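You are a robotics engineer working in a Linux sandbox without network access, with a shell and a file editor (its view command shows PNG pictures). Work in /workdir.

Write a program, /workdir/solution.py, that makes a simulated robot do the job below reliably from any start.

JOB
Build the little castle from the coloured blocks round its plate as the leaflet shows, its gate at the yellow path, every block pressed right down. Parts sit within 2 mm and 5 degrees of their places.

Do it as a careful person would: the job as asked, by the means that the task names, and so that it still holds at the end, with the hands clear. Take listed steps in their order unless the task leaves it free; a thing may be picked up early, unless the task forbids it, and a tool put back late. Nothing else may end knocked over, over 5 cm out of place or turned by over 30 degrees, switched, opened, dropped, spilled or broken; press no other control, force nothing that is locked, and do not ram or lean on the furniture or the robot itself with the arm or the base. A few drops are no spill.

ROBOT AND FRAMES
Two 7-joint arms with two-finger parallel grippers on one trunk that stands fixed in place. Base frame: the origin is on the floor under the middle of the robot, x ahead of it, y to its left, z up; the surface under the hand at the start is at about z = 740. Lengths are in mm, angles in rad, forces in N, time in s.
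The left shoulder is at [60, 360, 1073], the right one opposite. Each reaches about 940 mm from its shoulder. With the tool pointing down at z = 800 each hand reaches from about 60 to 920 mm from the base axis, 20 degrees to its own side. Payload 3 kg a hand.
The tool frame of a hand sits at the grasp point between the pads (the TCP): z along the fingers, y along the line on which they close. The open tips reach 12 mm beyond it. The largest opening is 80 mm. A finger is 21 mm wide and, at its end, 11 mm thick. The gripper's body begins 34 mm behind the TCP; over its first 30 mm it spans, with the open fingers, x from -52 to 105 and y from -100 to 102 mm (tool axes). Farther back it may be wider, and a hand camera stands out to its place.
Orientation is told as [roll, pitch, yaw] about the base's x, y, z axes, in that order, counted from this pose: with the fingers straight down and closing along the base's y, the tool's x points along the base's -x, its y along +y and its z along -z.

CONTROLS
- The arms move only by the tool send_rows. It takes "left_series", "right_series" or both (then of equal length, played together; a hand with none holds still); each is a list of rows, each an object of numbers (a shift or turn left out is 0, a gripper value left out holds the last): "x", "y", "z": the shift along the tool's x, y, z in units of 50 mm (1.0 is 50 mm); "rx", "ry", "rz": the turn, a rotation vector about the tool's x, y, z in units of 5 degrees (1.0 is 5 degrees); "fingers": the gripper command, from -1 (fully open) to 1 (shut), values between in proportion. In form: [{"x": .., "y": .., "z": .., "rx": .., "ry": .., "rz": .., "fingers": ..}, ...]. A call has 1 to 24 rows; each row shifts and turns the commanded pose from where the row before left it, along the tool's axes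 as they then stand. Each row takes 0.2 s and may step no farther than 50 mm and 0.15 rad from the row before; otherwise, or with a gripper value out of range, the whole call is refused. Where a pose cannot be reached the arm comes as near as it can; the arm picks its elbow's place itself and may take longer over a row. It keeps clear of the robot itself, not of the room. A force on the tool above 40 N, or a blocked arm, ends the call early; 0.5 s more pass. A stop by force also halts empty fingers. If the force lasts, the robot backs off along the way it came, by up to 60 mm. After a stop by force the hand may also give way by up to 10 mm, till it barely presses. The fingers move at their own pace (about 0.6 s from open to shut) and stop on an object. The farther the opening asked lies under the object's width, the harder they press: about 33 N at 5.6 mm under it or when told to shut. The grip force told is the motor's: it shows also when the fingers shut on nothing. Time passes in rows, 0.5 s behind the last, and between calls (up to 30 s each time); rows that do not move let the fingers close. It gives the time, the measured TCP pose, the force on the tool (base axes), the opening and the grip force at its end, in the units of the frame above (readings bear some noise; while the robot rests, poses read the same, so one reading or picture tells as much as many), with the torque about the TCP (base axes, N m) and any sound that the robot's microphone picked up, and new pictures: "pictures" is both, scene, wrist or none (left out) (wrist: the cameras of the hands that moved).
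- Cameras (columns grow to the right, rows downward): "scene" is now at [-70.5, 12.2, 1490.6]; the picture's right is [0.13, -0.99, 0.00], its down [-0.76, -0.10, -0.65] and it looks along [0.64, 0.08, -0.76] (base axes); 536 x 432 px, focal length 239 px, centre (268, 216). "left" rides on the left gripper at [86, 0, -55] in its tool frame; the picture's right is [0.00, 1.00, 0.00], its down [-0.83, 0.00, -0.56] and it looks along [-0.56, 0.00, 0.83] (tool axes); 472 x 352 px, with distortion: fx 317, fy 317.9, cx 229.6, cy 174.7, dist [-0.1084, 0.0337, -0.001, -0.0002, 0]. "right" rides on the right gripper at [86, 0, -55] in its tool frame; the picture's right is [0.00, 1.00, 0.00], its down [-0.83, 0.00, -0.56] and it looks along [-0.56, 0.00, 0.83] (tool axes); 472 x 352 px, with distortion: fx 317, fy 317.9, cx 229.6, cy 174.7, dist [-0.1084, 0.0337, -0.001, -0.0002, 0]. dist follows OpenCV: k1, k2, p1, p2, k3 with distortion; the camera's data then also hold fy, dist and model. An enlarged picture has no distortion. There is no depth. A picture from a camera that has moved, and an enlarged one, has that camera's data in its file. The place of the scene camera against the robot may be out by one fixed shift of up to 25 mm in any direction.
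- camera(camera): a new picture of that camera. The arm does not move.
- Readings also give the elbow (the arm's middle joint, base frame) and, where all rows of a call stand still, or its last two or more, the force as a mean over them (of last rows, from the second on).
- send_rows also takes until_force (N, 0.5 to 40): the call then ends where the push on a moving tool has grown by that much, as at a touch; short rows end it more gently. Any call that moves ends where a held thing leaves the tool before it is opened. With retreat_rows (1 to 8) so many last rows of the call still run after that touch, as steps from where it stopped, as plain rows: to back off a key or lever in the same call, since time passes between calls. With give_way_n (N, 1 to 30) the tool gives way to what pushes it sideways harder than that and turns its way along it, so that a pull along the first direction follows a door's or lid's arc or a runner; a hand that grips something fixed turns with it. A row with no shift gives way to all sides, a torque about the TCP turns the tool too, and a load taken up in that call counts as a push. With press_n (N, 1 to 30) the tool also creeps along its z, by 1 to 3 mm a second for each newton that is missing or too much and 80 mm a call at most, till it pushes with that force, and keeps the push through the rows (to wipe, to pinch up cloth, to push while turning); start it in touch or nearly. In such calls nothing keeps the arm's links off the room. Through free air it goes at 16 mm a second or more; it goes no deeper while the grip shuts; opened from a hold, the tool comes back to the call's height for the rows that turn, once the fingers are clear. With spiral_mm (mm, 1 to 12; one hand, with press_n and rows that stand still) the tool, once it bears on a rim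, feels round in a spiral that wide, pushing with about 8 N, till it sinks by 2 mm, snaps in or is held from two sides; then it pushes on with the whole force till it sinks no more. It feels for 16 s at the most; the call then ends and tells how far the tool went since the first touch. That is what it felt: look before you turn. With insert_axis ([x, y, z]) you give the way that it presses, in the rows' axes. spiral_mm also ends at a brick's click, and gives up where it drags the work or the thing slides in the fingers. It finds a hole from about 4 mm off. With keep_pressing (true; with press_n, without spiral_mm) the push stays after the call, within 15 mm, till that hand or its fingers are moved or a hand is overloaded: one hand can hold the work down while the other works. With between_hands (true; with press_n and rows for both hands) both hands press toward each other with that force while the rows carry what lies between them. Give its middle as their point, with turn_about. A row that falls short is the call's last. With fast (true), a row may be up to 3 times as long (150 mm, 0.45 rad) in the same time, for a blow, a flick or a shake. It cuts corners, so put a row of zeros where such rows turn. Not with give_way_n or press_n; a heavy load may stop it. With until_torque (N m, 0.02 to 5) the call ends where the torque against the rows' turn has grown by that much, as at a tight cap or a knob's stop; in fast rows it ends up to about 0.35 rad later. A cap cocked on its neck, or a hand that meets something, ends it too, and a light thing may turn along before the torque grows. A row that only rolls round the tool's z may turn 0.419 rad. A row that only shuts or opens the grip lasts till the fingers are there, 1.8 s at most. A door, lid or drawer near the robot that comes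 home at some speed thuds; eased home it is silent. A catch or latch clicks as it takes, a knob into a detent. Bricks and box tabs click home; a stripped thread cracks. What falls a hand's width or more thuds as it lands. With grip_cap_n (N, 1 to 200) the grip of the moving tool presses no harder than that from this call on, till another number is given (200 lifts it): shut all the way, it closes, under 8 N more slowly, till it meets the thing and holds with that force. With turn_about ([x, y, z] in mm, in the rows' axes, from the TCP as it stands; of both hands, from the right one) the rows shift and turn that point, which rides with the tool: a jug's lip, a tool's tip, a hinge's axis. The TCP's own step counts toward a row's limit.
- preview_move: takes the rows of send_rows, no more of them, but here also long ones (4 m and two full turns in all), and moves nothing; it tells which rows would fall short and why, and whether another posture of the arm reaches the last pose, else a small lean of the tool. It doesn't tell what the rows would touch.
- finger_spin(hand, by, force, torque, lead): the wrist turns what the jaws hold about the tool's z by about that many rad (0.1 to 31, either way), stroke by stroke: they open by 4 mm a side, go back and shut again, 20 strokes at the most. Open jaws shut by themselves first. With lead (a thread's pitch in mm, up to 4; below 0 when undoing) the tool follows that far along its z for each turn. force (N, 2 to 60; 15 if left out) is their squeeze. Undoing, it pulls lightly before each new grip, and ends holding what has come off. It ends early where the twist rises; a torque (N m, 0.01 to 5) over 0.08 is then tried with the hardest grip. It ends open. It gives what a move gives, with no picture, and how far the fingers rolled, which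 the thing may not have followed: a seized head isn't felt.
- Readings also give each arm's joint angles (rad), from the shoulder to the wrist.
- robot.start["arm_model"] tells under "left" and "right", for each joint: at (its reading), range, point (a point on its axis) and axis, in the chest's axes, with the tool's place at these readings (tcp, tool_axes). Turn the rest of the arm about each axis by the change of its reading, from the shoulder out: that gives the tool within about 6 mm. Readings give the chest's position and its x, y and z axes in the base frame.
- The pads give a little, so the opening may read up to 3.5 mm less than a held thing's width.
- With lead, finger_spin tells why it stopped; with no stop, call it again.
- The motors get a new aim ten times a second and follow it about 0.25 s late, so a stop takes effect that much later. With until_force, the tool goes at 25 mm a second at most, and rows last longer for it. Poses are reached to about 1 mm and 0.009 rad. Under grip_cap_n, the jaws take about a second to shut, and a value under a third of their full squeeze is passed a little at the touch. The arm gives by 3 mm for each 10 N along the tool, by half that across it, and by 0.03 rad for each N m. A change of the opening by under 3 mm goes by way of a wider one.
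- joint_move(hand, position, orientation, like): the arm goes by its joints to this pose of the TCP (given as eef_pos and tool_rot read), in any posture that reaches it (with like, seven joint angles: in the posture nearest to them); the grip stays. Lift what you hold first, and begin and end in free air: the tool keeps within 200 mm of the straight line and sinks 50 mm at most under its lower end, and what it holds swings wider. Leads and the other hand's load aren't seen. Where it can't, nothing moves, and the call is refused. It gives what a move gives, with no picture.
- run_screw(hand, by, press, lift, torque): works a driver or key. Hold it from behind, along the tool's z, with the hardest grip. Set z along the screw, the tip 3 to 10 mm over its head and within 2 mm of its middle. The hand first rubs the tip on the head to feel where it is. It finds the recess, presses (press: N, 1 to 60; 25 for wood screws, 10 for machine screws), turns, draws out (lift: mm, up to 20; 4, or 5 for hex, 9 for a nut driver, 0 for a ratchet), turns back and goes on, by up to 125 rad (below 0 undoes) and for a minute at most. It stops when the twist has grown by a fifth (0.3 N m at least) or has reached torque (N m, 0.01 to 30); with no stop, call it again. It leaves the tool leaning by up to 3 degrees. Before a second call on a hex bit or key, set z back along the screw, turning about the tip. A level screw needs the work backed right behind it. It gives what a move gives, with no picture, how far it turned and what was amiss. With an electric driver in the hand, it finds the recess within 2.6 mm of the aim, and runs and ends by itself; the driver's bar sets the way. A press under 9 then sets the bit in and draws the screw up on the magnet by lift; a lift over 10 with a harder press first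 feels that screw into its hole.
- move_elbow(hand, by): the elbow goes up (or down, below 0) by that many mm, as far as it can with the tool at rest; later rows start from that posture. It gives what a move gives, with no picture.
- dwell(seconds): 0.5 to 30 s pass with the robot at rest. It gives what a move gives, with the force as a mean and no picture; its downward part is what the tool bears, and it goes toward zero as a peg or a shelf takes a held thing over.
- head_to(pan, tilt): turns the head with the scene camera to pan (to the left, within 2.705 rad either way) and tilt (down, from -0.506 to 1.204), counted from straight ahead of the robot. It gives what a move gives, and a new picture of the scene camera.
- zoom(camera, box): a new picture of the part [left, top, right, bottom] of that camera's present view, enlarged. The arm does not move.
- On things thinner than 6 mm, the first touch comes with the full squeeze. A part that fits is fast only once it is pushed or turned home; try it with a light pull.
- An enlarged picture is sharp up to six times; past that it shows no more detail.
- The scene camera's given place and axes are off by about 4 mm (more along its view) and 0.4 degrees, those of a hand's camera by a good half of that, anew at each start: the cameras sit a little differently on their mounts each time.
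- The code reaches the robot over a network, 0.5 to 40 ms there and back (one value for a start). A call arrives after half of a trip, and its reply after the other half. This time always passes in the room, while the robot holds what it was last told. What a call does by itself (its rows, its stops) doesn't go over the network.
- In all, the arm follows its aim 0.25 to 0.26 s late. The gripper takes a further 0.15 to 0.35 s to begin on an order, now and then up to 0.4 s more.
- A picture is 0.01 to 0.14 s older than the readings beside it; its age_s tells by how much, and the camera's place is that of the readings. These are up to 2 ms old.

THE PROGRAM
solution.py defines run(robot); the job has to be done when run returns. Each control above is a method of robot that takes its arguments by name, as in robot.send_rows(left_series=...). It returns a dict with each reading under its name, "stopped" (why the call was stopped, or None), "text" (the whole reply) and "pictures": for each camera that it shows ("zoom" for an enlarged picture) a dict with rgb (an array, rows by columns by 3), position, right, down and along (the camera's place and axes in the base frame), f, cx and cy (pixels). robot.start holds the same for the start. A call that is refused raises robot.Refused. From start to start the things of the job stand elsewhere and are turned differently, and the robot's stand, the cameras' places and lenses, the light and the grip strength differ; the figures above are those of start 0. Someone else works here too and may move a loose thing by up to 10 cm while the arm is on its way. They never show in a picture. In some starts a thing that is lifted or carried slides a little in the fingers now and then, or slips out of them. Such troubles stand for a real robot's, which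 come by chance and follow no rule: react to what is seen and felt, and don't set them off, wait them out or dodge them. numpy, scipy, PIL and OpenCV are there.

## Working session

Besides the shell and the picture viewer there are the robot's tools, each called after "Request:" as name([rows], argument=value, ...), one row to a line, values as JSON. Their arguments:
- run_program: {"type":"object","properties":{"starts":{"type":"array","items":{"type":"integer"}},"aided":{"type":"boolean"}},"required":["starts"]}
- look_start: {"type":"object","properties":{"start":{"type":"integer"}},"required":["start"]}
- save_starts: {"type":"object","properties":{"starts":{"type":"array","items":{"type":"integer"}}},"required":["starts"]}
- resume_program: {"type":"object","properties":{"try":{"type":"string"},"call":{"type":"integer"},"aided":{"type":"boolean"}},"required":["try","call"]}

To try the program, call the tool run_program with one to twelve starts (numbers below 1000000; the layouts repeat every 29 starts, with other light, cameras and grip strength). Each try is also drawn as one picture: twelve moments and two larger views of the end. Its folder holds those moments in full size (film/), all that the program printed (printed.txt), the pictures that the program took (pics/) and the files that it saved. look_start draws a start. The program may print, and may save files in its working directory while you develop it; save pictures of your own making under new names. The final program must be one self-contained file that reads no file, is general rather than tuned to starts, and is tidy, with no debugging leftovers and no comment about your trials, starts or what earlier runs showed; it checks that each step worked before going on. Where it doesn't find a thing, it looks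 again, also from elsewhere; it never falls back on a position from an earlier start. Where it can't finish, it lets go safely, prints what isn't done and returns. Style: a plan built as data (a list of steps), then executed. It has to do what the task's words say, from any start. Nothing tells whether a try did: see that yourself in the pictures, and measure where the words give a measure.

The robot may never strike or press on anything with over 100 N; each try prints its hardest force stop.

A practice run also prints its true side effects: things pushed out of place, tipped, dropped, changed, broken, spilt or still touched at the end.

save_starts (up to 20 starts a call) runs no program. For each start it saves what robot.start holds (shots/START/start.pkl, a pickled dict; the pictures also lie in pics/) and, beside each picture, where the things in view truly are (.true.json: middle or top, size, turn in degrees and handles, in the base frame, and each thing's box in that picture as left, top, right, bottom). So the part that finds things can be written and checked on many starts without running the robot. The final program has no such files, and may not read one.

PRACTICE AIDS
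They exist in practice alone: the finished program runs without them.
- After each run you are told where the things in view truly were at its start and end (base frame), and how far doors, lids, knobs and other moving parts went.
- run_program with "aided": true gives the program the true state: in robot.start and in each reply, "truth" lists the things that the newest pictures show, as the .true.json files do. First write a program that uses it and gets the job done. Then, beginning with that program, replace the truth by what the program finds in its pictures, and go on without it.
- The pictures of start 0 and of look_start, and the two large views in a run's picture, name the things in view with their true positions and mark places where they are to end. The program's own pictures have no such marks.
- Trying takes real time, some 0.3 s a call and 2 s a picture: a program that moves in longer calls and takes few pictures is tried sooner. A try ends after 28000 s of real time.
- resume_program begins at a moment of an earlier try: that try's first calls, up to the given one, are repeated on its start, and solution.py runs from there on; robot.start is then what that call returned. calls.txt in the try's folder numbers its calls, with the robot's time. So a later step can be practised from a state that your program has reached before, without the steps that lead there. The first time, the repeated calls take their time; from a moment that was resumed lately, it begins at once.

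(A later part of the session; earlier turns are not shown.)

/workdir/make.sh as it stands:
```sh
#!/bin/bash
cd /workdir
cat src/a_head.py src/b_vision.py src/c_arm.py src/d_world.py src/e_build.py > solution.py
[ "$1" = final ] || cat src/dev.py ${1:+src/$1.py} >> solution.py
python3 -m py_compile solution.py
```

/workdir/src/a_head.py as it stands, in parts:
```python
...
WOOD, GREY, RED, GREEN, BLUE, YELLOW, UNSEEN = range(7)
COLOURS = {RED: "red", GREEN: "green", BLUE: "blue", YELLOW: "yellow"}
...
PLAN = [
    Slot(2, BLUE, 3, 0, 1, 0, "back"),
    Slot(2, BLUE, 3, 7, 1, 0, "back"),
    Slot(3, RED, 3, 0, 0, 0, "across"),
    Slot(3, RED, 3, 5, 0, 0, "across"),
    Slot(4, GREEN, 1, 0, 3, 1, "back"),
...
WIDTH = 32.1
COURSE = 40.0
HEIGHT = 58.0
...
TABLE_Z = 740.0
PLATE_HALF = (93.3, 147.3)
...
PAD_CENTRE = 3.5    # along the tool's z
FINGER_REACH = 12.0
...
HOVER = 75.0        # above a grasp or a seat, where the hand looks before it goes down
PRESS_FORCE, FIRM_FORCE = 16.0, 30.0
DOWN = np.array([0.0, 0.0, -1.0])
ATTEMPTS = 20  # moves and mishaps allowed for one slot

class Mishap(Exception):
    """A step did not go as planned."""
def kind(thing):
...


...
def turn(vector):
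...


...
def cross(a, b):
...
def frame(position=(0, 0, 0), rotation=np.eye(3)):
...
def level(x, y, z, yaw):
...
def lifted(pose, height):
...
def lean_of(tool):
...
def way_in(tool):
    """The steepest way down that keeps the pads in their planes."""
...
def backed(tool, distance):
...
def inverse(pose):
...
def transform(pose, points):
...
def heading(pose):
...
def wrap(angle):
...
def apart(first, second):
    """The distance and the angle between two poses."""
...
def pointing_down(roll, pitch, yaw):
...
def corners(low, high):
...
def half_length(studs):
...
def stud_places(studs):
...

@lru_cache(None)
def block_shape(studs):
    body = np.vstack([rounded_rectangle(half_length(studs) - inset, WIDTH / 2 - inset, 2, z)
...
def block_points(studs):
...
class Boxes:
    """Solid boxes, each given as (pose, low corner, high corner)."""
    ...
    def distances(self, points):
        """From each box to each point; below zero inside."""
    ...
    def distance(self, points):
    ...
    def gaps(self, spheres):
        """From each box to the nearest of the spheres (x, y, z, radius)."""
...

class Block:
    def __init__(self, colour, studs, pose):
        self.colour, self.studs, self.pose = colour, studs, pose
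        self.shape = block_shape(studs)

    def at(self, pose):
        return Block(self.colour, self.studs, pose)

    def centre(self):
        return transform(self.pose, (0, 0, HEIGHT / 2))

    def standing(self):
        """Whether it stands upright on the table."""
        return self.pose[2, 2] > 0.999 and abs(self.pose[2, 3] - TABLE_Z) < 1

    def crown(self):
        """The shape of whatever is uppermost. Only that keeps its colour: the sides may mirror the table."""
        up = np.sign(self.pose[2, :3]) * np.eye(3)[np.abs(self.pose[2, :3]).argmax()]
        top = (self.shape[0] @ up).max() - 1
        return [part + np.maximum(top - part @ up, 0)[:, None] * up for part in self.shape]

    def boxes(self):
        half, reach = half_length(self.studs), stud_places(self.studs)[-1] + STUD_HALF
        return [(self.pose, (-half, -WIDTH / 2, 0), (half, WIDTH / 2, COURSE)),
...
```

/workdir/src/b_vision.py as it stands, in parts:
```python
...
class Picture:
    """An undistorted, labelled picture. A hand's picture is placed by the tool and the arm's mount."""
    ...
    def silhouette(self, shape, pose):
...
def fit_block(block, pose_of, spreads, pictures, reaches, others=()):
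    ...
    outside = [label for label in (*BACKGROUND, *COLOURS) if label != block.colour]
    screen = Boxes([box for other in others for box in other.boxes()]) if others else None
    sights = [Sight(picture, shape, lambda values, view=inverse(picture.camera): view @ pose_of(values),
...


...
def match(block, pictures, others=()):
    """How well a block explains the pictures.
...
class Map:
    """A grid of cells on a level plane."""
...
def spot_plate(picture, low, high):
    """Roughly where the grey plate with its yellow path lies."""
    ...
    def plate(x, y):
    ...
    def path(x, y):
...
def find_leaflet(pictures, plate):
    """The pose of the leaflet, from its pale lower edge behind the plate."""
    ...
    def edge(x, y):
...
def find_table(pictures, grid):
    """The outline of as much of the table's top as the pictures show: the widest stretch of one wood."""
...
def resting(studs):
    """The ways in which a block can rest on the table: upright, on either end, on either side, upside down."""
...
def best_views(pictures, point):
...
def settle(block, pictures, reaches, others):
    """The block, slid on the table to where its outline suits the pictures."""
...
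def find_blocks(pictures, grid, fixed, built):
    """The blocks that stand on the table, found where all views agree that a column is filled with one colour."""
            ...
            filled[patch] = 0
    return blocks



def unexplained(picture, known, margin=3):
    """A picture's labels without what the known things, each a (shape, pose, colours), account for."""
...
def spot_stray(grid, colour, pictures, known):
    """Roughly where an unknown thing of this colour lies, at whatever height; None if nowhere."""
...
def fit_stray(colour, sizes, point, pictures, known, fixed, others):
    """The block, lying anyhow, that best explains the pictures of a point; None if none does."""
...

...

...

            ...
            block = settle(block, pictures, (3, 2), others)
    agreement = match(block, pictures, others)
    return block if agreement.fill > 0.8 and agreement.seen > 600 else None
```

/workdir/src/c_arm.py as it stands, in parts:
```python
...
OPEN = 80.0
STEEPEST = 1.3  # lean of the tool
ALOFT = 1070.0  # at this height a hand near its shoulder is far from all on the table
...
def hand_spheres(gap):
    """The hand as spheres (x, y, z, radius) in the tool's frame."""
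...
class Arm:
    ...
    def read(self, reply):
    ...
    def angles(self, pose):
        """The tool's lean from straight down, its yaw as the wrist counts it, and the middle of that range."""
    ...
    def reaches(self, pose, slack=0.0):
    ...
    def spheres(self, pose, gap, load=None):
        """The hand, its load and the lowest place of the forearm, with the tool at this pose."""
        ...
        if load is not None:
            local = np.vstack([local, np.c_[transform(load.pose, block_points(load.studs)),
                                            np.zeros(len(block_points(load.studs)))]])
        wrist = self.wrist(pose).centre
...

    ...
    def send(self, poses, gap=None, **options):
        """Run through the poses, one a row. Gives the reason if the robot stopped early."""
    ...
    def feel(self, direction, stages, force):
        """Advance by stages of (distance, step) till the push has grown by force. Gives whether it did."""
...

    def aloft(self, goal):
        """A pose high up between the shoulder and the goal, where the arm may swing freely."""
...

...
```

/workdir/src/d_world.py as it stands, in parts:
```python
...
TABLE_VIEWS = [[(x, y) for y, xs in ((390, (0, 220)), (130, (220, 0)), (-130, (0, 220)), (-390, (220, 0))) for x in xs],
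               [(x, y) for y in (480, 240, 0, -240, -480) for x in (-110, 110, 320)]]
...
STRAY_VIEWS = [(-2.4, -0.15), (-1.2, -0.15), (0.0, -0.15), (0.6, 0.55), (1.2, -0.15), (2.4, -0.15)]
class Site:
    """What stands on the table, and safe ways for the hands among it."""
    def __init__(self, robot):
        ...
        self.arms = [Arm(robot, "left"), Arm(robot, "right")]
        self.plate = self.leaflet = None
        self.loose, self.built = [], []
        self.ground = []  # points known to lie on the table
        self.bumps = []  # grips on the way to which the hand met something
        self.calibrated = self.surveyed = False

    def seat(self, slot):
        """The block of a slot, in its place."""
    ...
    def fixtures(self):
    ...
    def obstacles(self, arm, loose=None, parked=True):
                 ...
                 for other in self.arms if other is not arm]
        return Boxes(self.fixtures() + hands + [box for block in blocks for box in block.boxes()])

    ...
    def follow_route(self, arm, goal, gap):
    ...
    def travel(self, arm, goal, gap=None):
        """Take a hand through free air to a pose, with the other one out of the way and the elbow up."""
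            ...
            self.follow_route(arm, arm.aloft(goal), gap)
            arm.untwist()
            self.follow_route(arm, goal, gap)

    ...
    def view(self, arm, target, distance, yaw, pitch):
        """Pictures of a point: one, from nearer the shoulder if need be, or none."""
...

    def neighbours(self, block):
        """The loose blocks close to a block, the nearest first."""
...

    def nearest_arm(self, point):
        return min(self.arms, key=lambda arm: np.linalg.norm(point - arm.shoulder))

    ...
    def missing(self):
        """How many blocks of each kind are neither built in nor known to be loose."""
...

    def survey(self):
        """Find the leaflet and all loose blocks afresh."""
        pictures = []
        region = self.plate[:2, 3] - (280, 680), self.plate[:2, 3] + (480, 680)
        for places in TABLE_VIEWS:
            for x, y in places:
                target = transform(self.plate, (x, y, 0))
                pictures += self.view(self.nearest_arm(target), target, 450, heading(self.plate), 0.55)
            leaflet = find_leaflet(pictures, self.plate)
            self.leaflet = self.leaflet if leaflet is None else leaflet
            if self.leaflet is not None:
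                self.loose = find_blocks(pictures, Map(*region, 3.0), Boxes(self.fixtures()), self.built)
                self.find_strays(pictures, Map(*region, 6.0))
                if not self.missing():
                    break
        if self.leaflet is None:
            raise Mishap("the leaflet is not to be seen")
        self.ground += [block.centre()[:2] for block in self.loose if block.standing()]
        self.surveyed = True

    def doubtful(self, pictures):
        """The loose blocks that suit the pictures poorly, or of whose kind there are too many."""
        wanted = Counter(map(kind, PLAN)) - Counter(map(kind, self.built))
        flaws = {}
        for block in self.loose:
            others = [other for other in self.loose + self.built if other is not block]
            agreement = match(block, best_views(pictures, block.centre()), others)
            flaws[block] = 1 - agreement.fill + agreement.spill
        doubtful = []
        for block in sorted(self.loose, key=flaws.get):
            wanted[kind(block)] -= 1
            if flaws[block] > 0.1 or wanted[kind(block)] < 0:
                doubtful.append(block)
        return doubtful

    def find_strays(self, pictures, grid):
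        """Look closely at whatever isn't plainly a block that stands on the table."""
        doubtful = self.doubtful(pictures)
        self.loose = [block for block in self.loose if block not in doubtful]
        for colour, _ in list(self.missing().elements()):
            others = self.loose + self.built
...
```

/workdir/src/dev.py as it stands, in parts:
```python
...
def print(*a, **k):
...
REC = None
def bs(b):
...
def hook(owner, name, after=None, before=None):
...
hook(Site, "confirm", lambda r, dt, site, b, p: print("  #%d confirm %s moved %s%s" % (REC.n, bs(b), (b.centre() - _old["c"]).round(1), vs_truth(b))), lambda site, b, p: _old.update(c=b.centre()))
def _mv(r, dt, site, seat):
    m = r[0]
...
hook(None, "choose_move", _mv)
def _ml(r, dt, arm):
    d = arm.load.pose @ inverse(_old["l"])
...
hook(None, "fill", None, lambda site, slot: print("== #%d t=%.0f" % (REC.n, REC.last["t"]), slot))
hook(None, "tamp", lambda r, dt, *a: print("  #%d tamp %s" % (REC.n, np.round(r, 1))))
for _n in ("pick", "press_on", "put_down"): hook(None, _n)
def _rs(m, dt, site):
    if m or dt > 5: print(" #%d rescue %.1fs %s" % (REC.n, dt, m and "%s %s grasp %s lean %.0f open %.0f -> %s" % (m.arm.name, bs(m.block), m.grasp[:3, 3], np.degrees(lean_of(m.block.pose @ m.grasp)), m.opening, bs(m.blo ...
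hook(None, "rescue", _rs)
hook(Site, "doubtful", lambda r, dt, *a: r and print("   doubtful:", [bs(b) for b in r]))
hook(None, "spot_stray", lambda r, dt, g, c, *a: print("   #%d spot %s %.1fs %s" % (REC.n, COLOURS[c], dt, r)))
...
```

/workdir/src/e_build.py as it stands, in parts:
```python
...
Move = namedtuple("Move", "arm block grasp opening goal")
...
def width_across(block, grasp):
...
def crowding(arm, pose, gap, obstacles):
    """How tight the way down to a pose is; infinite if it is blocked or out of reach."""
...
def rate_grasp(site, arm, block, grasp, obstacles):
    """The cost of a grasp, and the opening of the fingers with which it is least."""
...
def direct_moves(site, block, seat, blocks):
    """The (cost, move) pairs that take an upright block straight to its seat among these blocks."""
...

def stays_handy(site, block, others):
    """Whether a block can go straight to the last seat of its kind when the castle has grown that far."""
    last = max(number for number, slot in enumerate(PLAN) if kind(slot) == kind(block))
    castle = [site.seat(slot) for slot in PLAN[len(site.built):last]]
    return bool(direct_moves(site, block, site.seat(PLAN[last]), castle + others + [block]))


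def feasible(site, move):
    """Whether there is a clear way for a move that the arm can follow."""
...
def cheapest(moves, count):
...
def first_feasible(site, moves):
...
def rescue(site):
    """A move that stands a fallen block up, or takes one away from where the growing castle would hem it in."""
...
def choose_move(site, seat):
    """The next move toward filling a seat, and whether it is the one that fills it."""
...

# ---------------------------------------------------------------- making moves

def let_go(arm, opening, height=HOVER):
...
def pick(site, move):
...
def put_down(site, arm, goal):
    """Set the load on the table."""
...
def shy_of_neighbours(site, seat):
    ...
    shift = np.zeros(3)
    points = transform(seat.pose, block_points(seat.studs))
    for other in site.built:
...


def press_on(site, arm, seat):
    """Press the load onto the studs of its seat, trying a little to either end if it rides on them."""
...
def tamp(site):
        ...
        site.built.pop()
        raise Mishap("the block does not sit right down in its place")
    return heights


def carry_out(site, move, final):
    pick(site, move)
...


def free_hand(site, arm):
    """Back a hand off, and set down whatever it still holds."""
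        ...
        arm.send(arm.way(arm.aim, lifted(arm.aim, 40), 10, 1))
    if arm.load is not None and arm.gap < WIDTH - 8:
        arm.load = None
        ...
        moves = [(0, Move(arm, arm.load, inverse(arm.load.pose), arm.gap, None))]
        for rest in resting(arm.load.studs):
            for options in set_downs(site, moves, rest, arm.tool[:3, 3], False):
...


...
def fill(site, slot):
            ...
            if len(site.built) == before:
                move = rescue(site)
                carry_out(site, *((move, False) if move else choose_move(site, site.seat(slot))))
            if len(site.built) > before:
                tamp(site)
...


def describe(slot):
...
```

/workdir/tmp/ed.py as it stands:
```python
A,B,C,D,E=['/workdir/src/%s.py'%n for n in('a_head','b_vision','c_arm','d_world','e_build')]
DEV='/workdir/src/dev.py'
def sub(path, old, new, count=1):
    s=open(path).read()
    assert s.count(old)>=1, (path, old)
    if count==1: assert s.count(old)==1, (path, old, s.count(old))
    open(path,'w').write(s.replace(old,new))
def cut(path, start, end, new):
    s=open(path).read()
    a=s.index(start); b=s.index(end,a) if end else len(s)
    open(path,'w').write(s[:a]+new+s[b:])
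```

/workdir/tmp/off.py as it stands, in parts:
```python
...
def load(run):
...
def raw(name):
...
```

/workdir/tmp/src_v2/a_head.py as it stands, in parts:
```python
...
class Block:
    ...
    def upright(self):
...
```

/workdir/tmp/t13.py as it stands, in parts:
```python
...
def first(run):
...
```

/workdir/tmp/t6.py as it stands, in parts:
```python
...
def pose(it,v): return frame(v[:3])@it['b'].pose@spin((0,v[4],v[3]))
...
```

```bash
cd /workdir/tmp && cp -r ../src src_v3 && python3 - <<'EOF'
from ed import *
# ---- head
sub(A,'ATTEMPTS = 20  # moves','ATTEMPTS = 30  # moves')
sub(A,'''        self.shape = block_shape(studs)

''','''        self.shape = block_shape(studs)
        self.examined = False  # from close by and from all sides

''')
sub(A,'''    def crown(self):''','''    def remoteness(self):
        """How often it has to be taken up and tilted before its studs are on top."""
        up = self.pose[2, :3]
        if np.abs(up).argmax() == 2:
            return 0 if up[2] > 0 else 2
        return 2 if np.abs(up).argmax() == 1 and self.studs > 2 else 1

    def points(self):
        return transform(self.pose, block_points(self.studs))

    def crown(self):''')
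sub(A,'''class Block:
''','''class Block:
    """A block of one row of studs, at a pose."""

''')
s=open(A).read()
s+='''

def boxes_of(blocks):
    return [box for block in blocks for box in block.boxes()]


def without(blocks, block):
    return [other for other in blocks if other is not block]
'''
open(A,'w').write(s)
# ---- vision
sub(B,'screen = Boxes([box for other in others for box in other.boxes()]) if others else None','screen = Boxes(boxes_of(others)) if others else None',2)
sub(B,'''    return blocks



''','''    return blocks


''')
sub(B,'''    agreement = match(block, pictures, others)
    return block if agreement.fill > 0.8 and agreement.seen > 600 else None''','''    agreement = match(block, pictures, others)
    block.examined = True
    return block if agreement.fill > 0.8 and agreement.seen > 600 else None''')
# ---- arm
sub(C,'''            local = np.vstack([local, np.c_[transform(load.pose, block_points(load.studs)),
                                            np.zeros(len(block_points(load.studs)))]])''','''            local = np.vstack([local, np.pad(load.points(), ((0, 0), (0, 1)))])''')
cut(C,'    def aloft(self, goal):',None,'''    def cramped(self):
        """Whether the arm is at the end of its reach or of a joint."""
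        ranges = np.array(self.robot.start["arm_model"][self.name]["range"])
        return np.abs(ranges.T - self.joints).min() < 0.03 or not self.reaches(self.aim, 6)

    def aloft(self, goal):
        """A pose high up between the shoulder and the goal, where the arm may swing freely."""
        outward = (goal[:3, 3] - self.shoulder)[:2]
        x, y = self.shoulder[:2] + outward * min(480 / np.linalg.norm(outward), 1)
        _, yaw, middle = self.angles(goal)
        return frame((x, y, ALOFT), pointing_down(0, 0, np.clip(yaw, middle - 2.4, middle + 2.4)))

    def untwist(self, goal):
        """Swing to a pose aloft, if the robot will, with the elbow over the line from the shoulder to the hand."""
        outward = goal[:3, 3] - self.shoulder
        azimuth, yaw = np.arctan2(outward[1], outward[0]), self.angles(goal)[1]
        like = [-self.side * azimuth, -0.6, 0, 2.6, 0, 1.1, self.side * (yaw - azimuth)]
        try:
            reply = self.robot.joint_move(hand=self.name, position=goal[:3, 3].tolist(),
                                          orientation=[0, 0, float(wrap(yaw))], like=[float(angle) for angle in like])
        except self.robot.Refused:
            return
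        self.read(reply)
        self.aim = self.tool if reply["stopped"] else goal
        if reply["stopped"]:
            raise Mishap(reply["stopped"])

    def escape(self):
        """Work the hand straight up, bit by bit if need be, and swing into an easy posture there."""
        for _ in range(20):
            if self.aim[2, 3] < ALOFT - 20:
                self.send(self.way(self.aim, lifted(self.aim, ALOFT - self.aim[2, 3]), 20, 1))
        self.untwist(self.aloft(self.aim))
''')
# ---- world
sub(D,'''        self.plate = self.leaflet = None
''','''        self.plate = self.leaflet = None
        self.table = None  # its outline
''')
sub(D,'''        self.ground = []  # points known to lie on the table
''','')
sub(D,'return Boxes(self.fixtures() + hands + [box for block in blocks for box in block.boxes()])','return Boxes(self.fixtures() + hands + boxes_of(blocks))')
sub(D,'''            arm.untwist()
            self.follow_route(arm, goal, gap)''','''            arm.untwist(arm.aim)
            self.follow_route(arm, goal, gap)''')
sub(D,'''                    arm.untwist()
''','''                    arm.untwist(arm.rest)
''')
cut(D,'    def neighbours(self, block):','    def nearest_arm','')
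cut(D,'    def survey(self):',None,'''    def survey(self):
        """Find the leaflet and all loose blocks afresh."""
        pictures = []
        earlier = None if self.table is None else [block for block in self.loose if block.standing()]
        middle = self.plate[:2, 3]
        region = middle - (280, 680), middle + (480, 680)
        for places in TABLE_VIEWS:
            for x, y in places:
                target = transform(self.plate, (x, y, 0))
                pictures += self.view(self.nearest_arm(target), target, 450, heading(self.plate), 0.55)
            leaflet = find_leaflet(pictures, self.plate)
            self.leaflet = self.leaflet if leaflet is None else leaflet
            if self.leaflet is not None:
                self.loose = find_blocks(pictures, Map(*region, 3.0), Boxes(self.fixtures()), self.built)
                self.find_strays(pictures, Map(*region, 6.0), self.doubtful(pictures, earlier))
                if not self.missing():
                    break
        if self.leaflet is None:
            raise Mishap("the leaflet is not to be seen")
        if self.table is None:
            self.table = find_table(pictures, Map(middle - (PLATE_HALF[0] + 40, 680), region[1], 6.0))
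        self.surveyed = True

    def doubtful(self, pictures, earlier):
        """The loose blocks that suit the pictures poorly, weren't there earlier, or are one too many of their kind."""
        wanted = Counter(map(kind, PLAN)) - Counter(map(kind, self.built))
        flaws = {}
        for block in self.loose:
            agreement = match(block, best_views(pictures, block.centre()), without(self.loose + self.built, block))
            new = earlier is not None and not any(
                kind(other) == kind(block) and np.linalg.norm(other.centre() - block.centre()) < 5 for other in earlier)
            flaws[block] = 1 - agreement.fill + agreement.spill + new
        doubtful = []
        for block in sorted(self.loose, key=flaws.get):
            wanted[kind(block)] -= 1
            if flaws[block] > 0.1 or wanted[kind(block)] < 0:
                doubtful.append(block)
        return doubtful

    def find_strays(self, pictures, grid, doubtful):
        """Look closely at whatever isn't plainly a block that stands on the table."""
        self.loose = [block for block in self.loose if block not in doubtful]
        for colour, _ in list(self.missing().elements()):
            others = self.loose + self.built
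            known = self.known(others)
            point = spot_stray(grid, colour, pictures, known)
            if point is None:
                continue
            arm = self.nearest_arm(point)
            middle = arm.angles(frame(point, pointing_down(0, 0, 0)))[2]
            close = [picture for yaw, pitch in STRAY_VIEWS for picture in (
                self.view(arm, point, 280, middle + yaw, pitch) or self.view(arm, point, 380, middle + yaw, pitch + 0.2))]
            close += best_views(pictures, point)[:max(4 - len(close), 0)]
            nearer = spot_stray(Map(point[:2] - 90, point[:2] + 90, 4.0), colour, close, known)
            sizes = [studs for other, studs in self.missing() if other == colour]
            solids = Boxes(self.fixtures()[:2] + boxes_of(others))
            block = fit_stray(colour, sizes, point if nearer is None else nearer, close, known, solids, others)
            self.loose += [] if block is None else [block]
        for block in doubtful:
            if self.missing()[kind(block)] and not any(
                    other.colour == block.colour and np.linalg.norm(other.centre() - block.centre()) < 30
                    for other in self.loose):
                block.examined = True
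                self.loose.append(block)

    def confirm(self, block, picture):
        """Measure a loose block in a close picture, and check that nothing near it has moved."""
        others = without(self.loose + self.built, block)
        measured = settle(block, [picture], (6, 3, 2, 1.2, 1.2), others)
        agreement = match(measured, [picture], others)
        scale = picture.scale(block.centre())
        around = picture.silhouette([corners((-60, -60, -25), (60, 60, 0))], frame(block.centre()))
        strange = np.isin(unexplained(picture, self.known(others + [measured]), 5 * scale), list(COLOURS)) & around
        if block.examined:
            as_known = agreement.fill > 0.85 and agreement.spill < 0.2
        else:
            as_known = agreement.fill > 0.93 and agreement.spill < 0.05 and strange.sum() < 200 * scale ** 2
        if not as_known or agreement.seen < 300:
            self.loose.remove(block)
            raise Mishap("the block, or something near it, is not where it was")
        block.pose = measured.pose
''')
# ---- build
sub(E,'''def stays_handy(site, block, others):
    """Whether a block can go straight to the last seat of its kind when the castle has grown that far."""
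    last = max(number for number, slot in enumerate(PLAN) if kind(slot) == kind(block))
    castle = [site.seat(slot) for slot in PLAN[len(site.built):last]]
    return bool(direct_moves(site, block, site.seat(PLAN[last]), castle + others + [block]))


''','')
cut(E,'@lru_cache(None)\ndef any_grasps','# ---------------------------------------------------------------- making moves','''def seating_move(site, seat, blocks):
    """The best move that takes one of these blocks straight to a seat, if there is any."""
    side = np.sign(round(transform(inverse(site.plate), seat.centre())[1])) * site.plate[:3, 1]
    return first_feasible(site, [(cost - side @ block.centre(), move) for block in blocks
                                 for cost, move in direct_moves(site, block, seat, site.loose)])


@lru_cache(None)
def any_grasps(studs):
    """Grasps from all sides on each pair of faces that the fingers can span."""
    end = half_length(studs) - 12
    spots = {0: [(0, y, z) for y in (-8, 0, 8) for z in (8, 20, 32)] if studs <= 2 else [],
             1: [(x, 0, z) for x in (0, end, -end) for z in (8, 20, 32)],
             2: [(x, y, HEIGHT / 2) for x in stud_places(studs) for y in (-3, 3)]}
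    grasps = []
    for axis, sign, angle in itertools.product(range(3), (1, -1), np.radians(np.arange(0, 360, 7.5))):
        closing = sign * np.eye(3)[axis]
        along = turn(closing * angle) @ np.eye(3)[axis - 1]
        rotation = np.c_[cross(closing, along), closing, along]
        grasps += [frame(spot - PAD_CENTRE * along, rotation) for spot in spots[axis]]
    return np.array(grasps)


def above_table(studs, pose):
    """Which of any_grasps come from above and keep the hand off the table, with the block at this pose."""
    heights, hand = pose[2] @ any_grasps(studs), hand_spheres(round(WIDTH))
    lowest = (heights[:, :3] @ hand[:, :3].T + heights[:, 3:] - hand[:, 3]).min(1)
    return (lowest > TABLE_Z + 2) & (-heights[:, 2] > np.cos(STEEPEST))


def grips(site, arm, block, rest, blocks):
    """The (cost, move) pairs that take a block up from among these blocks so that it can be given this rest."""
    obstacles = site.obstacles(arm, blocks)
    for grasp in any_grasps(block.studs)[above_table(block.studs, block.pose) & above_table(block.studs, rest)]:
        cost, opening = rate_grasp(site, arm, block, grasp, obstacles)
        if cost < np.inf:
            lean = max(lean_of(block.pose @ grasp), lean_of(rest @ grasp))
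            off_centre = np.linalg.norm(grasp[:3, 3] - (0, 0, COURSE / 2))
            yield cost + 60 * lean ** 2 + off_centre, Move(arm, block, grasp, opening, None)


def rests_within(studs, remoteness):
    """The ways of resting that are no more remote than this, the nearest to upright first."""
    rests = sorted((Block(None, studs, rest) for rest in resting(studs)), key=Block.remoteness)
    return [rest.pose for rest in rests if rest.remoteness() <= remoteness]


def handy(site, block, others):
    """Whether a block can go on from where it lies.

    A fallen one must allow a grip that tilts it toward upright. An upright one must be able
    to go straight to the last seat of its kind when the castle has grown that far.
    """
    if not block.standing():
        return any(any(grips(site, arm, block, rest, others + [block]))
                   for rest in rests_within(block.studs, block.remoteness() - 1) for arm in site.arms)
    last = max(number for number, slot in enumerate(PLAN) if kind(slot) == kind(block))
    castle = [site.seat(slot) for slot in PLAN[len(site.built):last]]
    return bool(direct_moves(site, block, site.seat(PLAN[last]), castle + others + [block]))


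def free_spots(site, arm, others, near, wanted_room, shunned):
    """Places on the table within an arm's reach that have room around them, the best first."""
    grid = Map(site.table.min((0, 1)), site.table.max((0, 1)), 20.0)
    points = np.array([point for point in grid.points(TABLE_Z + 5).reshape(-1, 3)
                       if site.on_table(point) and 300 < np.linalg.norm((point - arm.shoulder)[:2]) < 740
                       and all(np.linalg.norm(point - block.centre()) > 220 for block in shunned)]).reshape(-1, 3)
    room = Boxes(site.fixtures()[1:] + boxes_of(others)).distance(points)
    merit = np.minimum(room, wanted_room) - 0.06 * np.linalg.norm(points - near, axis=1)
    spots = []
    for point in points[room > 30][np.argsort(-merit[room > 30])]:
        if len(spots) < 14 and all(np.linalg.norm(point - spot) > 60 for spot in spots):
            spots.append(point)
    return spots


def set_downs(site, moves, rest, near, choosy, shunned=()):
    """Spot by spot, the (cost, move) pairs that complete moves of one arm and block by resting it there.

    If choosy, only so that the block is handy. The spots lie well away from the shunned blocks.
    """
    arm, block = moves[0][1][:2]
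    others = without(site.loose, block)
    for spot in free_spots(site, arm, others, near, 85 if block.standing() else 150, shunned):
        options = []
        for yaw in np.radians(np.arange(0, 360, 30)):
            placed = block.at(level(*spot[:2], 0, yaw) @ rest)
            shift = np.linalg.norm(placed.centre() - block.centre())
            if shift < 25 or site.obstacles(arm, others).distances(placed.points())[1:].min() < 15:
                continue
            obstacles = site.obstacles(arm, others + [placed])
            rated = cheapest([(cost + crowding(arm, placed.pose @ move.grasp, release_gap(move), obstacles),
                               move._replace(goal=placed.pose)) for cost, move in moves], 12)
            if rated and (not choosy or handy(site, placed, others)):
                options += rated
        if options:
            yield options


def release_gap(move):
    return min(width_across(move.block, move.grasp) + 12, OPEN)


def relay(site, block, shunned=()):
    """A move that sets a block down where it is handy, as nearly upright as can be; else one that at least tilts it."""
    arms = sorted(site.arms, key=lambda arm: np.linalg.norm(block.centre() - arm.shoulder))
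    for choosy, remoteness in ((True, block.remoteness()), (False, block.remoteness() - 1)):
        for rest, arm in itertools.product(rests_within(block.studs, remoteness), arms):
            moves = cheapest(grips(site, arm, block, rest, site.loose), 20)
            for options in set_downs(site, moves, rest, block.centre(), choosy, shunned) if moves else []:
                move = first_feasible(site, options)
                if move:
                    return move
    return None


def blockers(site, block):
    """The loose blocks that bar grips on this one, first those that do so alone."""
    groups = []
    for rest, arm in itertools.product(rests_within(block.studs, block.remoteness()), site.arms):
        for _, move in cheapest(grips(site, arm, block, rest, [block]), 40):
            hand = np.vstack([arm.spheres(backed(block.pose @ move.grasp, height), release_gap(move)) for height in (0, 40)])
            groups.append([other for other in without(site.loose, block) if Boxes(other.boxes()).gaps(hand).min() < 4])
    return list(dict.fromkeys(other for group in sorted(groups, key=len) for other in group))


def way_out(site, block):
    """A shift that takes a block into the open, an arm to drag it, and the tool's pose on the block's top."""
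    solids = Boxes(site.fixtures()[2:] + boxes_of(without(site.loose, block) + site.built))
    top = np.r_[block.centre()[:2], block.points()[:, 2].max()]
    options = []
    for angle in np.radians(np.arange(0, 360, 15)):
        shift = DRAG * np.array([np.cos(angle), np.sin(angle), 0])
        rooms = [solids.distance(block.points() + share * shift).min() for share in (0, 0.1, 0.3, 0.6, 1)]
        if site.on_table(top + shift) and min(rooms) > rooms[0] - 5:
            options.append((-np.minimum(rooms, 80).sum(), shift))
    for _, shift in cheapest(options, 6):
        tools = [frame(top, turn(lean * cross(shift, DOWN) / DRAG) @ pointing_down(0, 0, yaw)) @ frame((0, 0, -FINGER_REACH))
                 for lean in (0, 0.25, 0.5, 0.75) for yaw in np.radians(np.arange(0, 360, 15))]
        rated = [(60 * lean_of(tool) + sum(crowding(arm, frame(share * shift) @ tool, 0, obstacles) for share in (0, 0.5, 1)),
                  (shift, arm, tool))
                 for arm in site.arms for obstacles in [site.obstacles(arm, without(site.loose, block))] for tool in tools]
        for _, option in cheapest(rated, 1):
            return option
    return None


''')
cut(E,'def carry_out(','def free_hand','''def drag(site, shift, arm, tool):
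    """Slide a block along with the shut fingers pressed on its top."""
    site.surveyed = False
    site.travel(arm, backed(tool, HOVER), 0)
    if arm.feel(way_in(tool), [(HOVER - 10, 5), (25, 1.25)], 4):
        reason = arm.send(arm.way(arm.aim, frame(shift) @ arm.aim, 5, 1), press_n=5, insert_axis=(DOWN @ tool[:3, :3]).tolist())
        arm.aim = arm.tool
        if reason:
            raise Mishap(reason)
    arm.move(backed(arm.aim, HOVER))


def free_up(site, block):
    """Make a move toward having a block handy: relay it, relay one that is in the way, or drag it. Gives whether it did."""
    move = relay(site, block)
    for other in [] if move else blockers(site, block)[:4]:
        move = move or relay(site, other, [block])
    if move:
        pick(site, move)
        put_down(site, move.arm, move.goal)
        return True
    way = way_out(site, block)
    if way:
        drag(site, *way)
    return way is not None


def in_trouble(site, block):
    """Whether a block has fallen, or stands where the growing castle would hem it in."""
    near = Boxes(site.fixtures()[1:2]).distance(block.centre()[None])[0] < 110
    return not block.standing() or (near and not handy(site, block, []))


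def advance(site, seat):
    """Make one move toward filling a seat."""
    if any(free_up(site, block) for block in site.loose if in_trouble(site, block)):
        return
    blocks = [block for block in site.loose if kind(block) == kind(seat)]
    move = seating_move(site, seat, blocks)
    if move:
        pick(site, move)
        press_on(site, move.arm, move.block.at(move.goal))
        site.built.append(move.block.at(move.goal))
        let_go(move.arm, WIDTH + 10, 60)
    elif not any(free_up(site, block) for block in sorted(blocks, key=lambda block: apart(block.pose, seat.pose)[0])):
        raise Mishap("the hands can't get at the block" if blocks else "no such block is to be seen")


''')
sub(E,'''    if arm.load is not None and arm.gap < WIDTH - 8:''','''    if arm.cramped():
        arm.escape()
    if arm.load is not None and arm.gap < WIDTH - 8:''')
sub(E,'''        for rest in resting(arm.load.studs):''','''        for rest in rests_within(arm.load.studs, 2):''')
sub(E,'''                move = rescue(site)
                carry_out(site, *((move, False) if move else choose_move(site, site.seat(slot))))
''','''                advance(site, site.seat(slot))
''')
sub(E,'points = transform(seat.pose, block_points(seat.studs))','points = seat.points()')
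sub(E,'''        raise Mishap("the block does not sit right down in its place")
    return heights
''','''        raise Mishap("the block does not sit right down in its place")
''')
sub(A,'''PRESS_FORCE, FIRM_FORCE''','''DRAG = 90.0         # how far a block that can't be grasped is slid
PRESS_FORCE, FIRM_FORCE''')
sub(D,'''    def nearest_arm(''','''    def on_table(self, point):
        """Whether a point lies well within the table's edge."""
        return cv2.pointPolygonTest(self.table, tuple(point[:2]), True) > 70

    def nearest_arm(''')
# ---- dev
cut(DEV,'def _mv(','def _ml(','''def ms(m):
    return "%s %s grasp %s lean %.0f/%.0f open %.0f -> %s" % (m.arm.name, bs(m.block), m.grasp[:3, 3], np.degrees(lean_of(m.block.pose @ m.grasp)), np.degrees(lean_of(m.goal @ m.grasp)), m.opening, bs(m.block.at(m.goal)))
hook(None, "seating_move", lambda m, dt, *a: print(" #%d move %.1fs FINAL %s" % (REC.n, dt, m and ms(m))))
hook(None, "relay", lambda m, dt, site, b, *a: print(" #%d RELAY%s %.1fs %s" % (REC.n, " blocker" if a else "", dt, ms(m) if m else "None " + bs(b))))
hook(None, "blockers", lambda r, dt, site, b: print(" #%d blockers %.1fs %s" % (REC.n, dt, [bs(b) for b in r[:4]])))
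hook(None, "way_out", lambda r, dt, site, b: print(" #%d DRAG %.1fs %s %s" % (REC.n, dt, bs(b), r and (r[0], r[1].name, round(lean_of(r[2]), 2)))))
hook(Arm, "escape", None, lambda arm: print(" #%d ESCAPE %s %s" % (REC.n, arm.name, arm.joints)))
''')
cut(DEV,'def _rs(','hook(Site, "doubtful"','')
sub(DEV,'''hook(None, "tamp", lambda r, dt, *a: print("  #%d tamp %s" % (REC.n, np.round(r, 1))))''','''_feels = []
hook(Arm, "feel", lambda r, dt, arm, *a: _feels.append(arm.tool[2, 3]))
hook(None, "tamp", lambda r, dt, site: print("  #%d tamp %s" % (REC.n, np.round(np.array(_feels) - site.built[-1].pose[2, 3] - HEIGHT - FINGER_REACH, 1))), lambda site: _feels.clear())''')
EOF
cd .. && ./make.sh && cat > tmp/plan.py <<'EOF'
from off import *
import sys, json
ORDER=[(BLUE,3),(BLUE,3),(RED,3),(RED,3),(YELLOW,2),(YELLOW,2),(GREEN,1),(GREEN,1),(GREEN,2),(GREEN,2),(RED,4),(BLUE,2),(BLUE,2),(YELLOW,1),(YELLOW,1),(YELLOW,2),(RED,1)]
class Rb:
    Refused=KeyError
    def __init__(s,n): s.start=pickle.load(open(f'/workdir/shots/{n}/start.pkl','rb'))
    def preview_move(s,**k): return {'text':''}
def make(n):
    r=Rb(n); site=Site(r)
    th=json.load(open(f'/workdir/shots/{n}/pics/000_scene.true.json'))['things']
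    site.loose=[Block(c,k,level(*t['centre'][:2],740,np.radians(t['yaw']))) for (c,k),t in zip(ORDER,th)]
    p=spot_plate(Picture(r.start['pictures']['scene']),(200,-700),(950,700))
    if p is None: return None
    x=round((p[0,3]-488.3)/50)*50+488.3; y=round((p[1,3]+10)/50)*50-10
    site.plate=level(x,y,749,0); site.leaflet=level(x+312,y,742,0); site.rough=p
    site.table=cv2.convexHull(corners((x-133,y-680),(x+476,y+514)).astype(np.float32))
    for a in site.arms: a.aim=a.tool=a.rest
    site.park=lambda arms:[setattr(a,'aim',a.rest) for a in arms]
    return site
def mingap(site,m):
    ob=site.obstacles(m.arm); pose=m.block.pose@m.grasp
    return np.min([ob.gaps(m.arm.spheres(backed(pose,h),m.opening)) for h in (0,15,40)])
for nm in ('relay','seating_move','blockers','way_out'): setattr(S,nm,raw(nm))
ST={}
def where(site,b): return f"{COLOURS[b.colour][0]}{b.studs}{'' if b.standing() else '~'+str(b.pose[2,:3].round().astype(int))}@{transform(inverse(site.plate),b.centre())[:2].round().astype(int)}"
def _pick(site,m):
    ST['gaps'].append(mingap(site,m)); site.loose.remove(m.block); m.arm.aim=lifted(m.goal@m.grasp,75); ST['m']=m
def _put(site,arm,goal):
    m=ST['m']; site.loose.append(m.block.at(goal))
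    ST['out'].append(f"{len(site.built)}:{arm.name[0]} {where(site,m.block)}>{where(site,site.loose[-1])} {np.degrees(lean_of(m.block.pose@m.grasp)):.0f}/{np.degrees(lean_of(goal@m.grasp)):.0f} {time.time()-ST['t']:.0f}s")
def _drag(site,shift,arm,tool):
    b=min(site.loose,key=lambda b:np.linalg.norm(b.centre()[:2]-tool[:2,3])); w=where(site,b); b.pose=frame(shift)@b.pose
    if b.pose[2,2]<2 and b.points()[:,2].min()>742 and Boxes(site.fixtures()[1:2]).distance(b.centre()[None]*(1,1,0)+(0,0,745))[0]>0: b.pose[2,3]-=b.points()[:,2].min()-740
    ST['out'].append(f"DRAG {w}>{where(site,b)} lean {lean_of(tool):.2f} {time.time()-ST['t']:.0f}s")
S.pick=_pick; S.put_down=_put; S.drag=_drag; S.press_on=lambda *a:None; S.let_go=lambda *a:None
def go(site,until):
    while len(site.built)<until:
        n=len(site.built)
        for k in range(15):
            ST['t']=time.time()
            try: S.advance(site,site.seat(PLAN[n]))
            except Mishap as e:
                ST['out'].append(f'FAIL {describe(PLAN[n])} {e}'); return False
            if len(site.built)>n: break
        else:
            ST['out'].append('FAIL loop'); return False
    return True
if __name__=='__main__':
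  for n in map(int,sys.argv[1].split(',')):
    site=make(n)
    if site is None: print(n,'no plate'); continue
    ST.update(out=[],gaps=[]); t0=time.time()
    go(site,16)
    print(n,site.plate[:2,3],f'{time.time()-t0:.0f}s gaps',np.sort(ST['gaps'])[:4].round(1),' | '.join(ST['out']),flush=True)
EOF
cd tmp; (OMP_NUM_THREADS=1 python3 plan.py 0,1,2,3,4,5,6,7,8,9 > p1.txt 2>&1 &  OMP_NUM_THREADS=1 python3 plan.py 10,11,12,13,14,15,16,17,18,19 > p2.txt 2>&1 & sleep 560; cat p1.txt p2.txt)
```

```text
0 [488.3  40. ] 105s gaps [ 3.   5.1  7.4 11.1] 0:l b2@[141 113]>b2@[167 120] 0/0 22s | 0:r y1@[ 120 -136]>y1@[ 127 -240] 7/7 19s | 14:l y2@[255  63]>y2@[207  60] 0/0 19s
1 [488.3 -10. ] 87s gaps [ 2.   7.1 11.5 11.5] 0:l y2@[157 159]>y2@[187 160] 0/0 18s | 0:r y1@[ 121 -118]>y1@[ 147 -240] 0/0 17s
2 [488.3 -60. ] 60s gaps [3.  3.  3.  6.5] 
3 [ 488.3 -160. ] 101s gaps [ 3.   3.   8.6 11.5] 0:r y2@[156 102]>y2@[187 120] 0/0 23s | 0:r y1@[ 110 -192]>y1@[ 187 -140] 0/0 20s
4 [588.3 -60. ] 68s gaps [ 6.9  7.2  7.4 11.5] 0:l b2@[138 137]>b2@[ 47 320] 0/0 18s | 14:l y2@[241 111]>y2@[167 200] 23/23 10s
10 [ 588.3 -110. ] 57s gaps [ 3.   3.6 10.8 10.9] 0:r y2@[ -93 -167]>y2@[ -53 -400] 0/0 15s | 0:r y1@[ 103 -177]>y1@[ 147 -300] 0/0 15s
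11 [588.3 -60. ] 104s gaps [3.  7.2 7.4 7.4] 0:l b2@[ 14 192]>b2@[207 360] 0/0 16s | 0:r y1@[  14 -179]>y1@[  87 -240] 0/0 14s | 5:r g1@[232 -52]>g1@[ 187 -120] 8/8 8s | 7:r b2@[162  28]>b2@[-53 240] 0/0 23s | 7:r y2@[257  23]>y2@[ 187 -120] 30/30 6s | 14:l y2@[323 318]>y2@[207 340] 30/30 5s
12 [588.3 -60. ] 62s gaps [3.  5.3 5.8 6.9] 0:l y2@[111 148]>y2@[207 400] 8/7 17s | 14:l y2@[271 291]>y2@[207 340] 23/23 11s
13 [ 488.3 -110. ] 51s gaps [ 8.  11.5 11.9 11.9] 
14 [ 538.3 -110. ] 67s gaps [ 6.5  7.4 11.1 11.9] 0:r y1@[ 123 -126]>y1@[ 107 -300] 8/8 17s | 14:r y2@[256  65]>y2@[207  20] 23/23 12s
15 [638.3 -10. ] 108s gaps [ 7.8 11.5 11.5 11.5] 0:l y2@[142  78]>y2@[  7 320] 0/0 15s | DRAG b2@[ 74 -85]>b2@[152 -40] lean 0.00 22s | 0:r b2@[152 -40]>b2@[ 147 -440] 0/0 15s | 0:r y1@[  48 -193]>y1@[  87 -540] 0/0 18s
16 [538.3 -60. ] 60s gaps [7.5 7.7 8.8 9.4] 14:l y2@[263 241]>y2@[227 260] 8/8 15s
```

```bash
cd /workdir/tmp && sleep 200; cat p1.txt p2.txt | cut -c1-330 | grep -v "^[0-4] \|^1[0-6] "; cat > plan2.py <<'EOF'
from plan import *
import copy,os
def snaps(n):
    f=f'/workdir/tmp/snap{n}.pkl'
    site=make(n)
    if n==15: site.plate=level(588.3,-10,749,0); site.leaflet=level(900,-10,742,0)
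    if not os.path.exists(f):
        out=[]; ST.update(out=[],gaps=[])
        for k in range(1,17):
            if not go(site,k): break
            out.append([[(b.colour,b.studs,b.pose.copy()) for b in l] for l in (site.loose,site.built)])
        pickle.dump(out,open(f,'wb'))
    return site,pickle.load(open(f,'rb'))
for seed in range(*map(int,sys.argv[1].split(','))):
    rng=np.random.default_rng(seed); n=[0,3,4,5,8,10,11,12][seed%8]
    site,sn=snaps(n); k=int(rng.choice([1,1,2,3,4,6,8,10,10,11,13,14]))
    site.loose,site.built=([Block(*b) for b in l] for l in sn[k-1])
    b=[b for b in site.loose if kind(b)==kind(PLAN[k])][0]
    solids=Boxes(site.fixtures()[1:]+boxes_of(without(site.loose,b)+site.built))
    rest=resting(b.studs)[rng.choice([0,1,2,3,4,3,4,5])]
    while True:
        p=transform(site.plate,(rng.uniform(-130,260),rng.uniform(-330,330),0))
        b.pose=level(p[0],p[1],0,rng.uniform(0,7))@rest
        d=solids.distance(b.points()).min()
        if 0<d<40: break
    ST.update(out=[],gaps=[]); t0=time.time(); w=where(site,b)
    ok=go(site,k+1)
    print(seed,'L',n,'k',k,w,'OK' if ok and all(x.standing() for x in site.loose) else 'BAD',f'{time.time()-t0:.0f}s',' | '.join(ST['out']),flush=True)
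EOF
(OMP_NUM_THREADS=1 python3 plan2.py 0,64,2 > q1.txt 2>&1 &  OMP_NUM_THREADS=1 python3 plan2.py 1,64,2 > q2.txt 2>&1 &) ; sleep 360; cat q1.txt q2.txt
```

```text
5 [ 438.3 -160. ] 108s gaps [ 5.9  8.9  9.9 10.5] 0:r y2@[ -61 -213]>y2@[  67 -340] 0/0 15s | 0:r y2@[146 107]>y2@[187 100] 0/0 24s | 0:r y1@[ 101 -167]>y1@[ 127 -440] 0/0 19s
6 [488.3 -10. ] 103s gaps [10.4 11.5 11.5 11.9] 0:l b2@[146  57]>b2@[187  20] 0/0 26s | 0:r y1@[ 103 -182]>y1@[ -13 -360] 0/0 17s
17 [588.3 -60. ] 74s gaps [3.  7.4 7.5 8.4] 0:l y2@[119 126]>y2@[207 440] 0/0 20s | 0:l b2@[ 39 195]>b2@[-13 440] 0/0 18s | 14:l y2@[311 327]>y2@[207 340] 23/23 6s
18 [438.3 -60. ] 115s gaps [3.  7.1 7.8 7.9] 0:r y2@[ -93 -174]>y2@[  47 -340] 8/8 16s | 0:l y2@[109 167]>y2@[187 140] 0/0 24s | 0:l b2@[ 26 197]>b2@[-53 440] 0/0 17s | 9:r g2@[ -99 -382]>g2@[ -53 -380] 8/8 12s
0 L 0 k 13 y1~[0 1 0]@[128  98] OK 16s 13:l y1~[0 1 0]@[128  98]>y1~[0 1 0]@[171 272] 0/0 10s | 13:l y1~[0 1 0]@[171 272]>y1@[187 340] 52/38 4s
2 L 4 k 13 y1~[1 0 0]@[-21 202] OK 16s 13:l y1~[1 0 0]@[-21 202]>y1~[1 0 0]@[107 369] 52/52 11s | 13:l y1~[1 0 0]@[107 369]>y1@[127 420] 30/60 3s
1 L 3 k 6 y2~[ 0 -1  0]@[ 238 -226] OK 23s 6:r y2~[ 0 -1  0]@[ 238 -226]>y2~[ 0 -1  0]@[ 238 -500] 8/8 10s | 6:r y2~[ 0 -1  0]@[ 238 -500]>y2@[ 187 -520] 30/60 5s
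```

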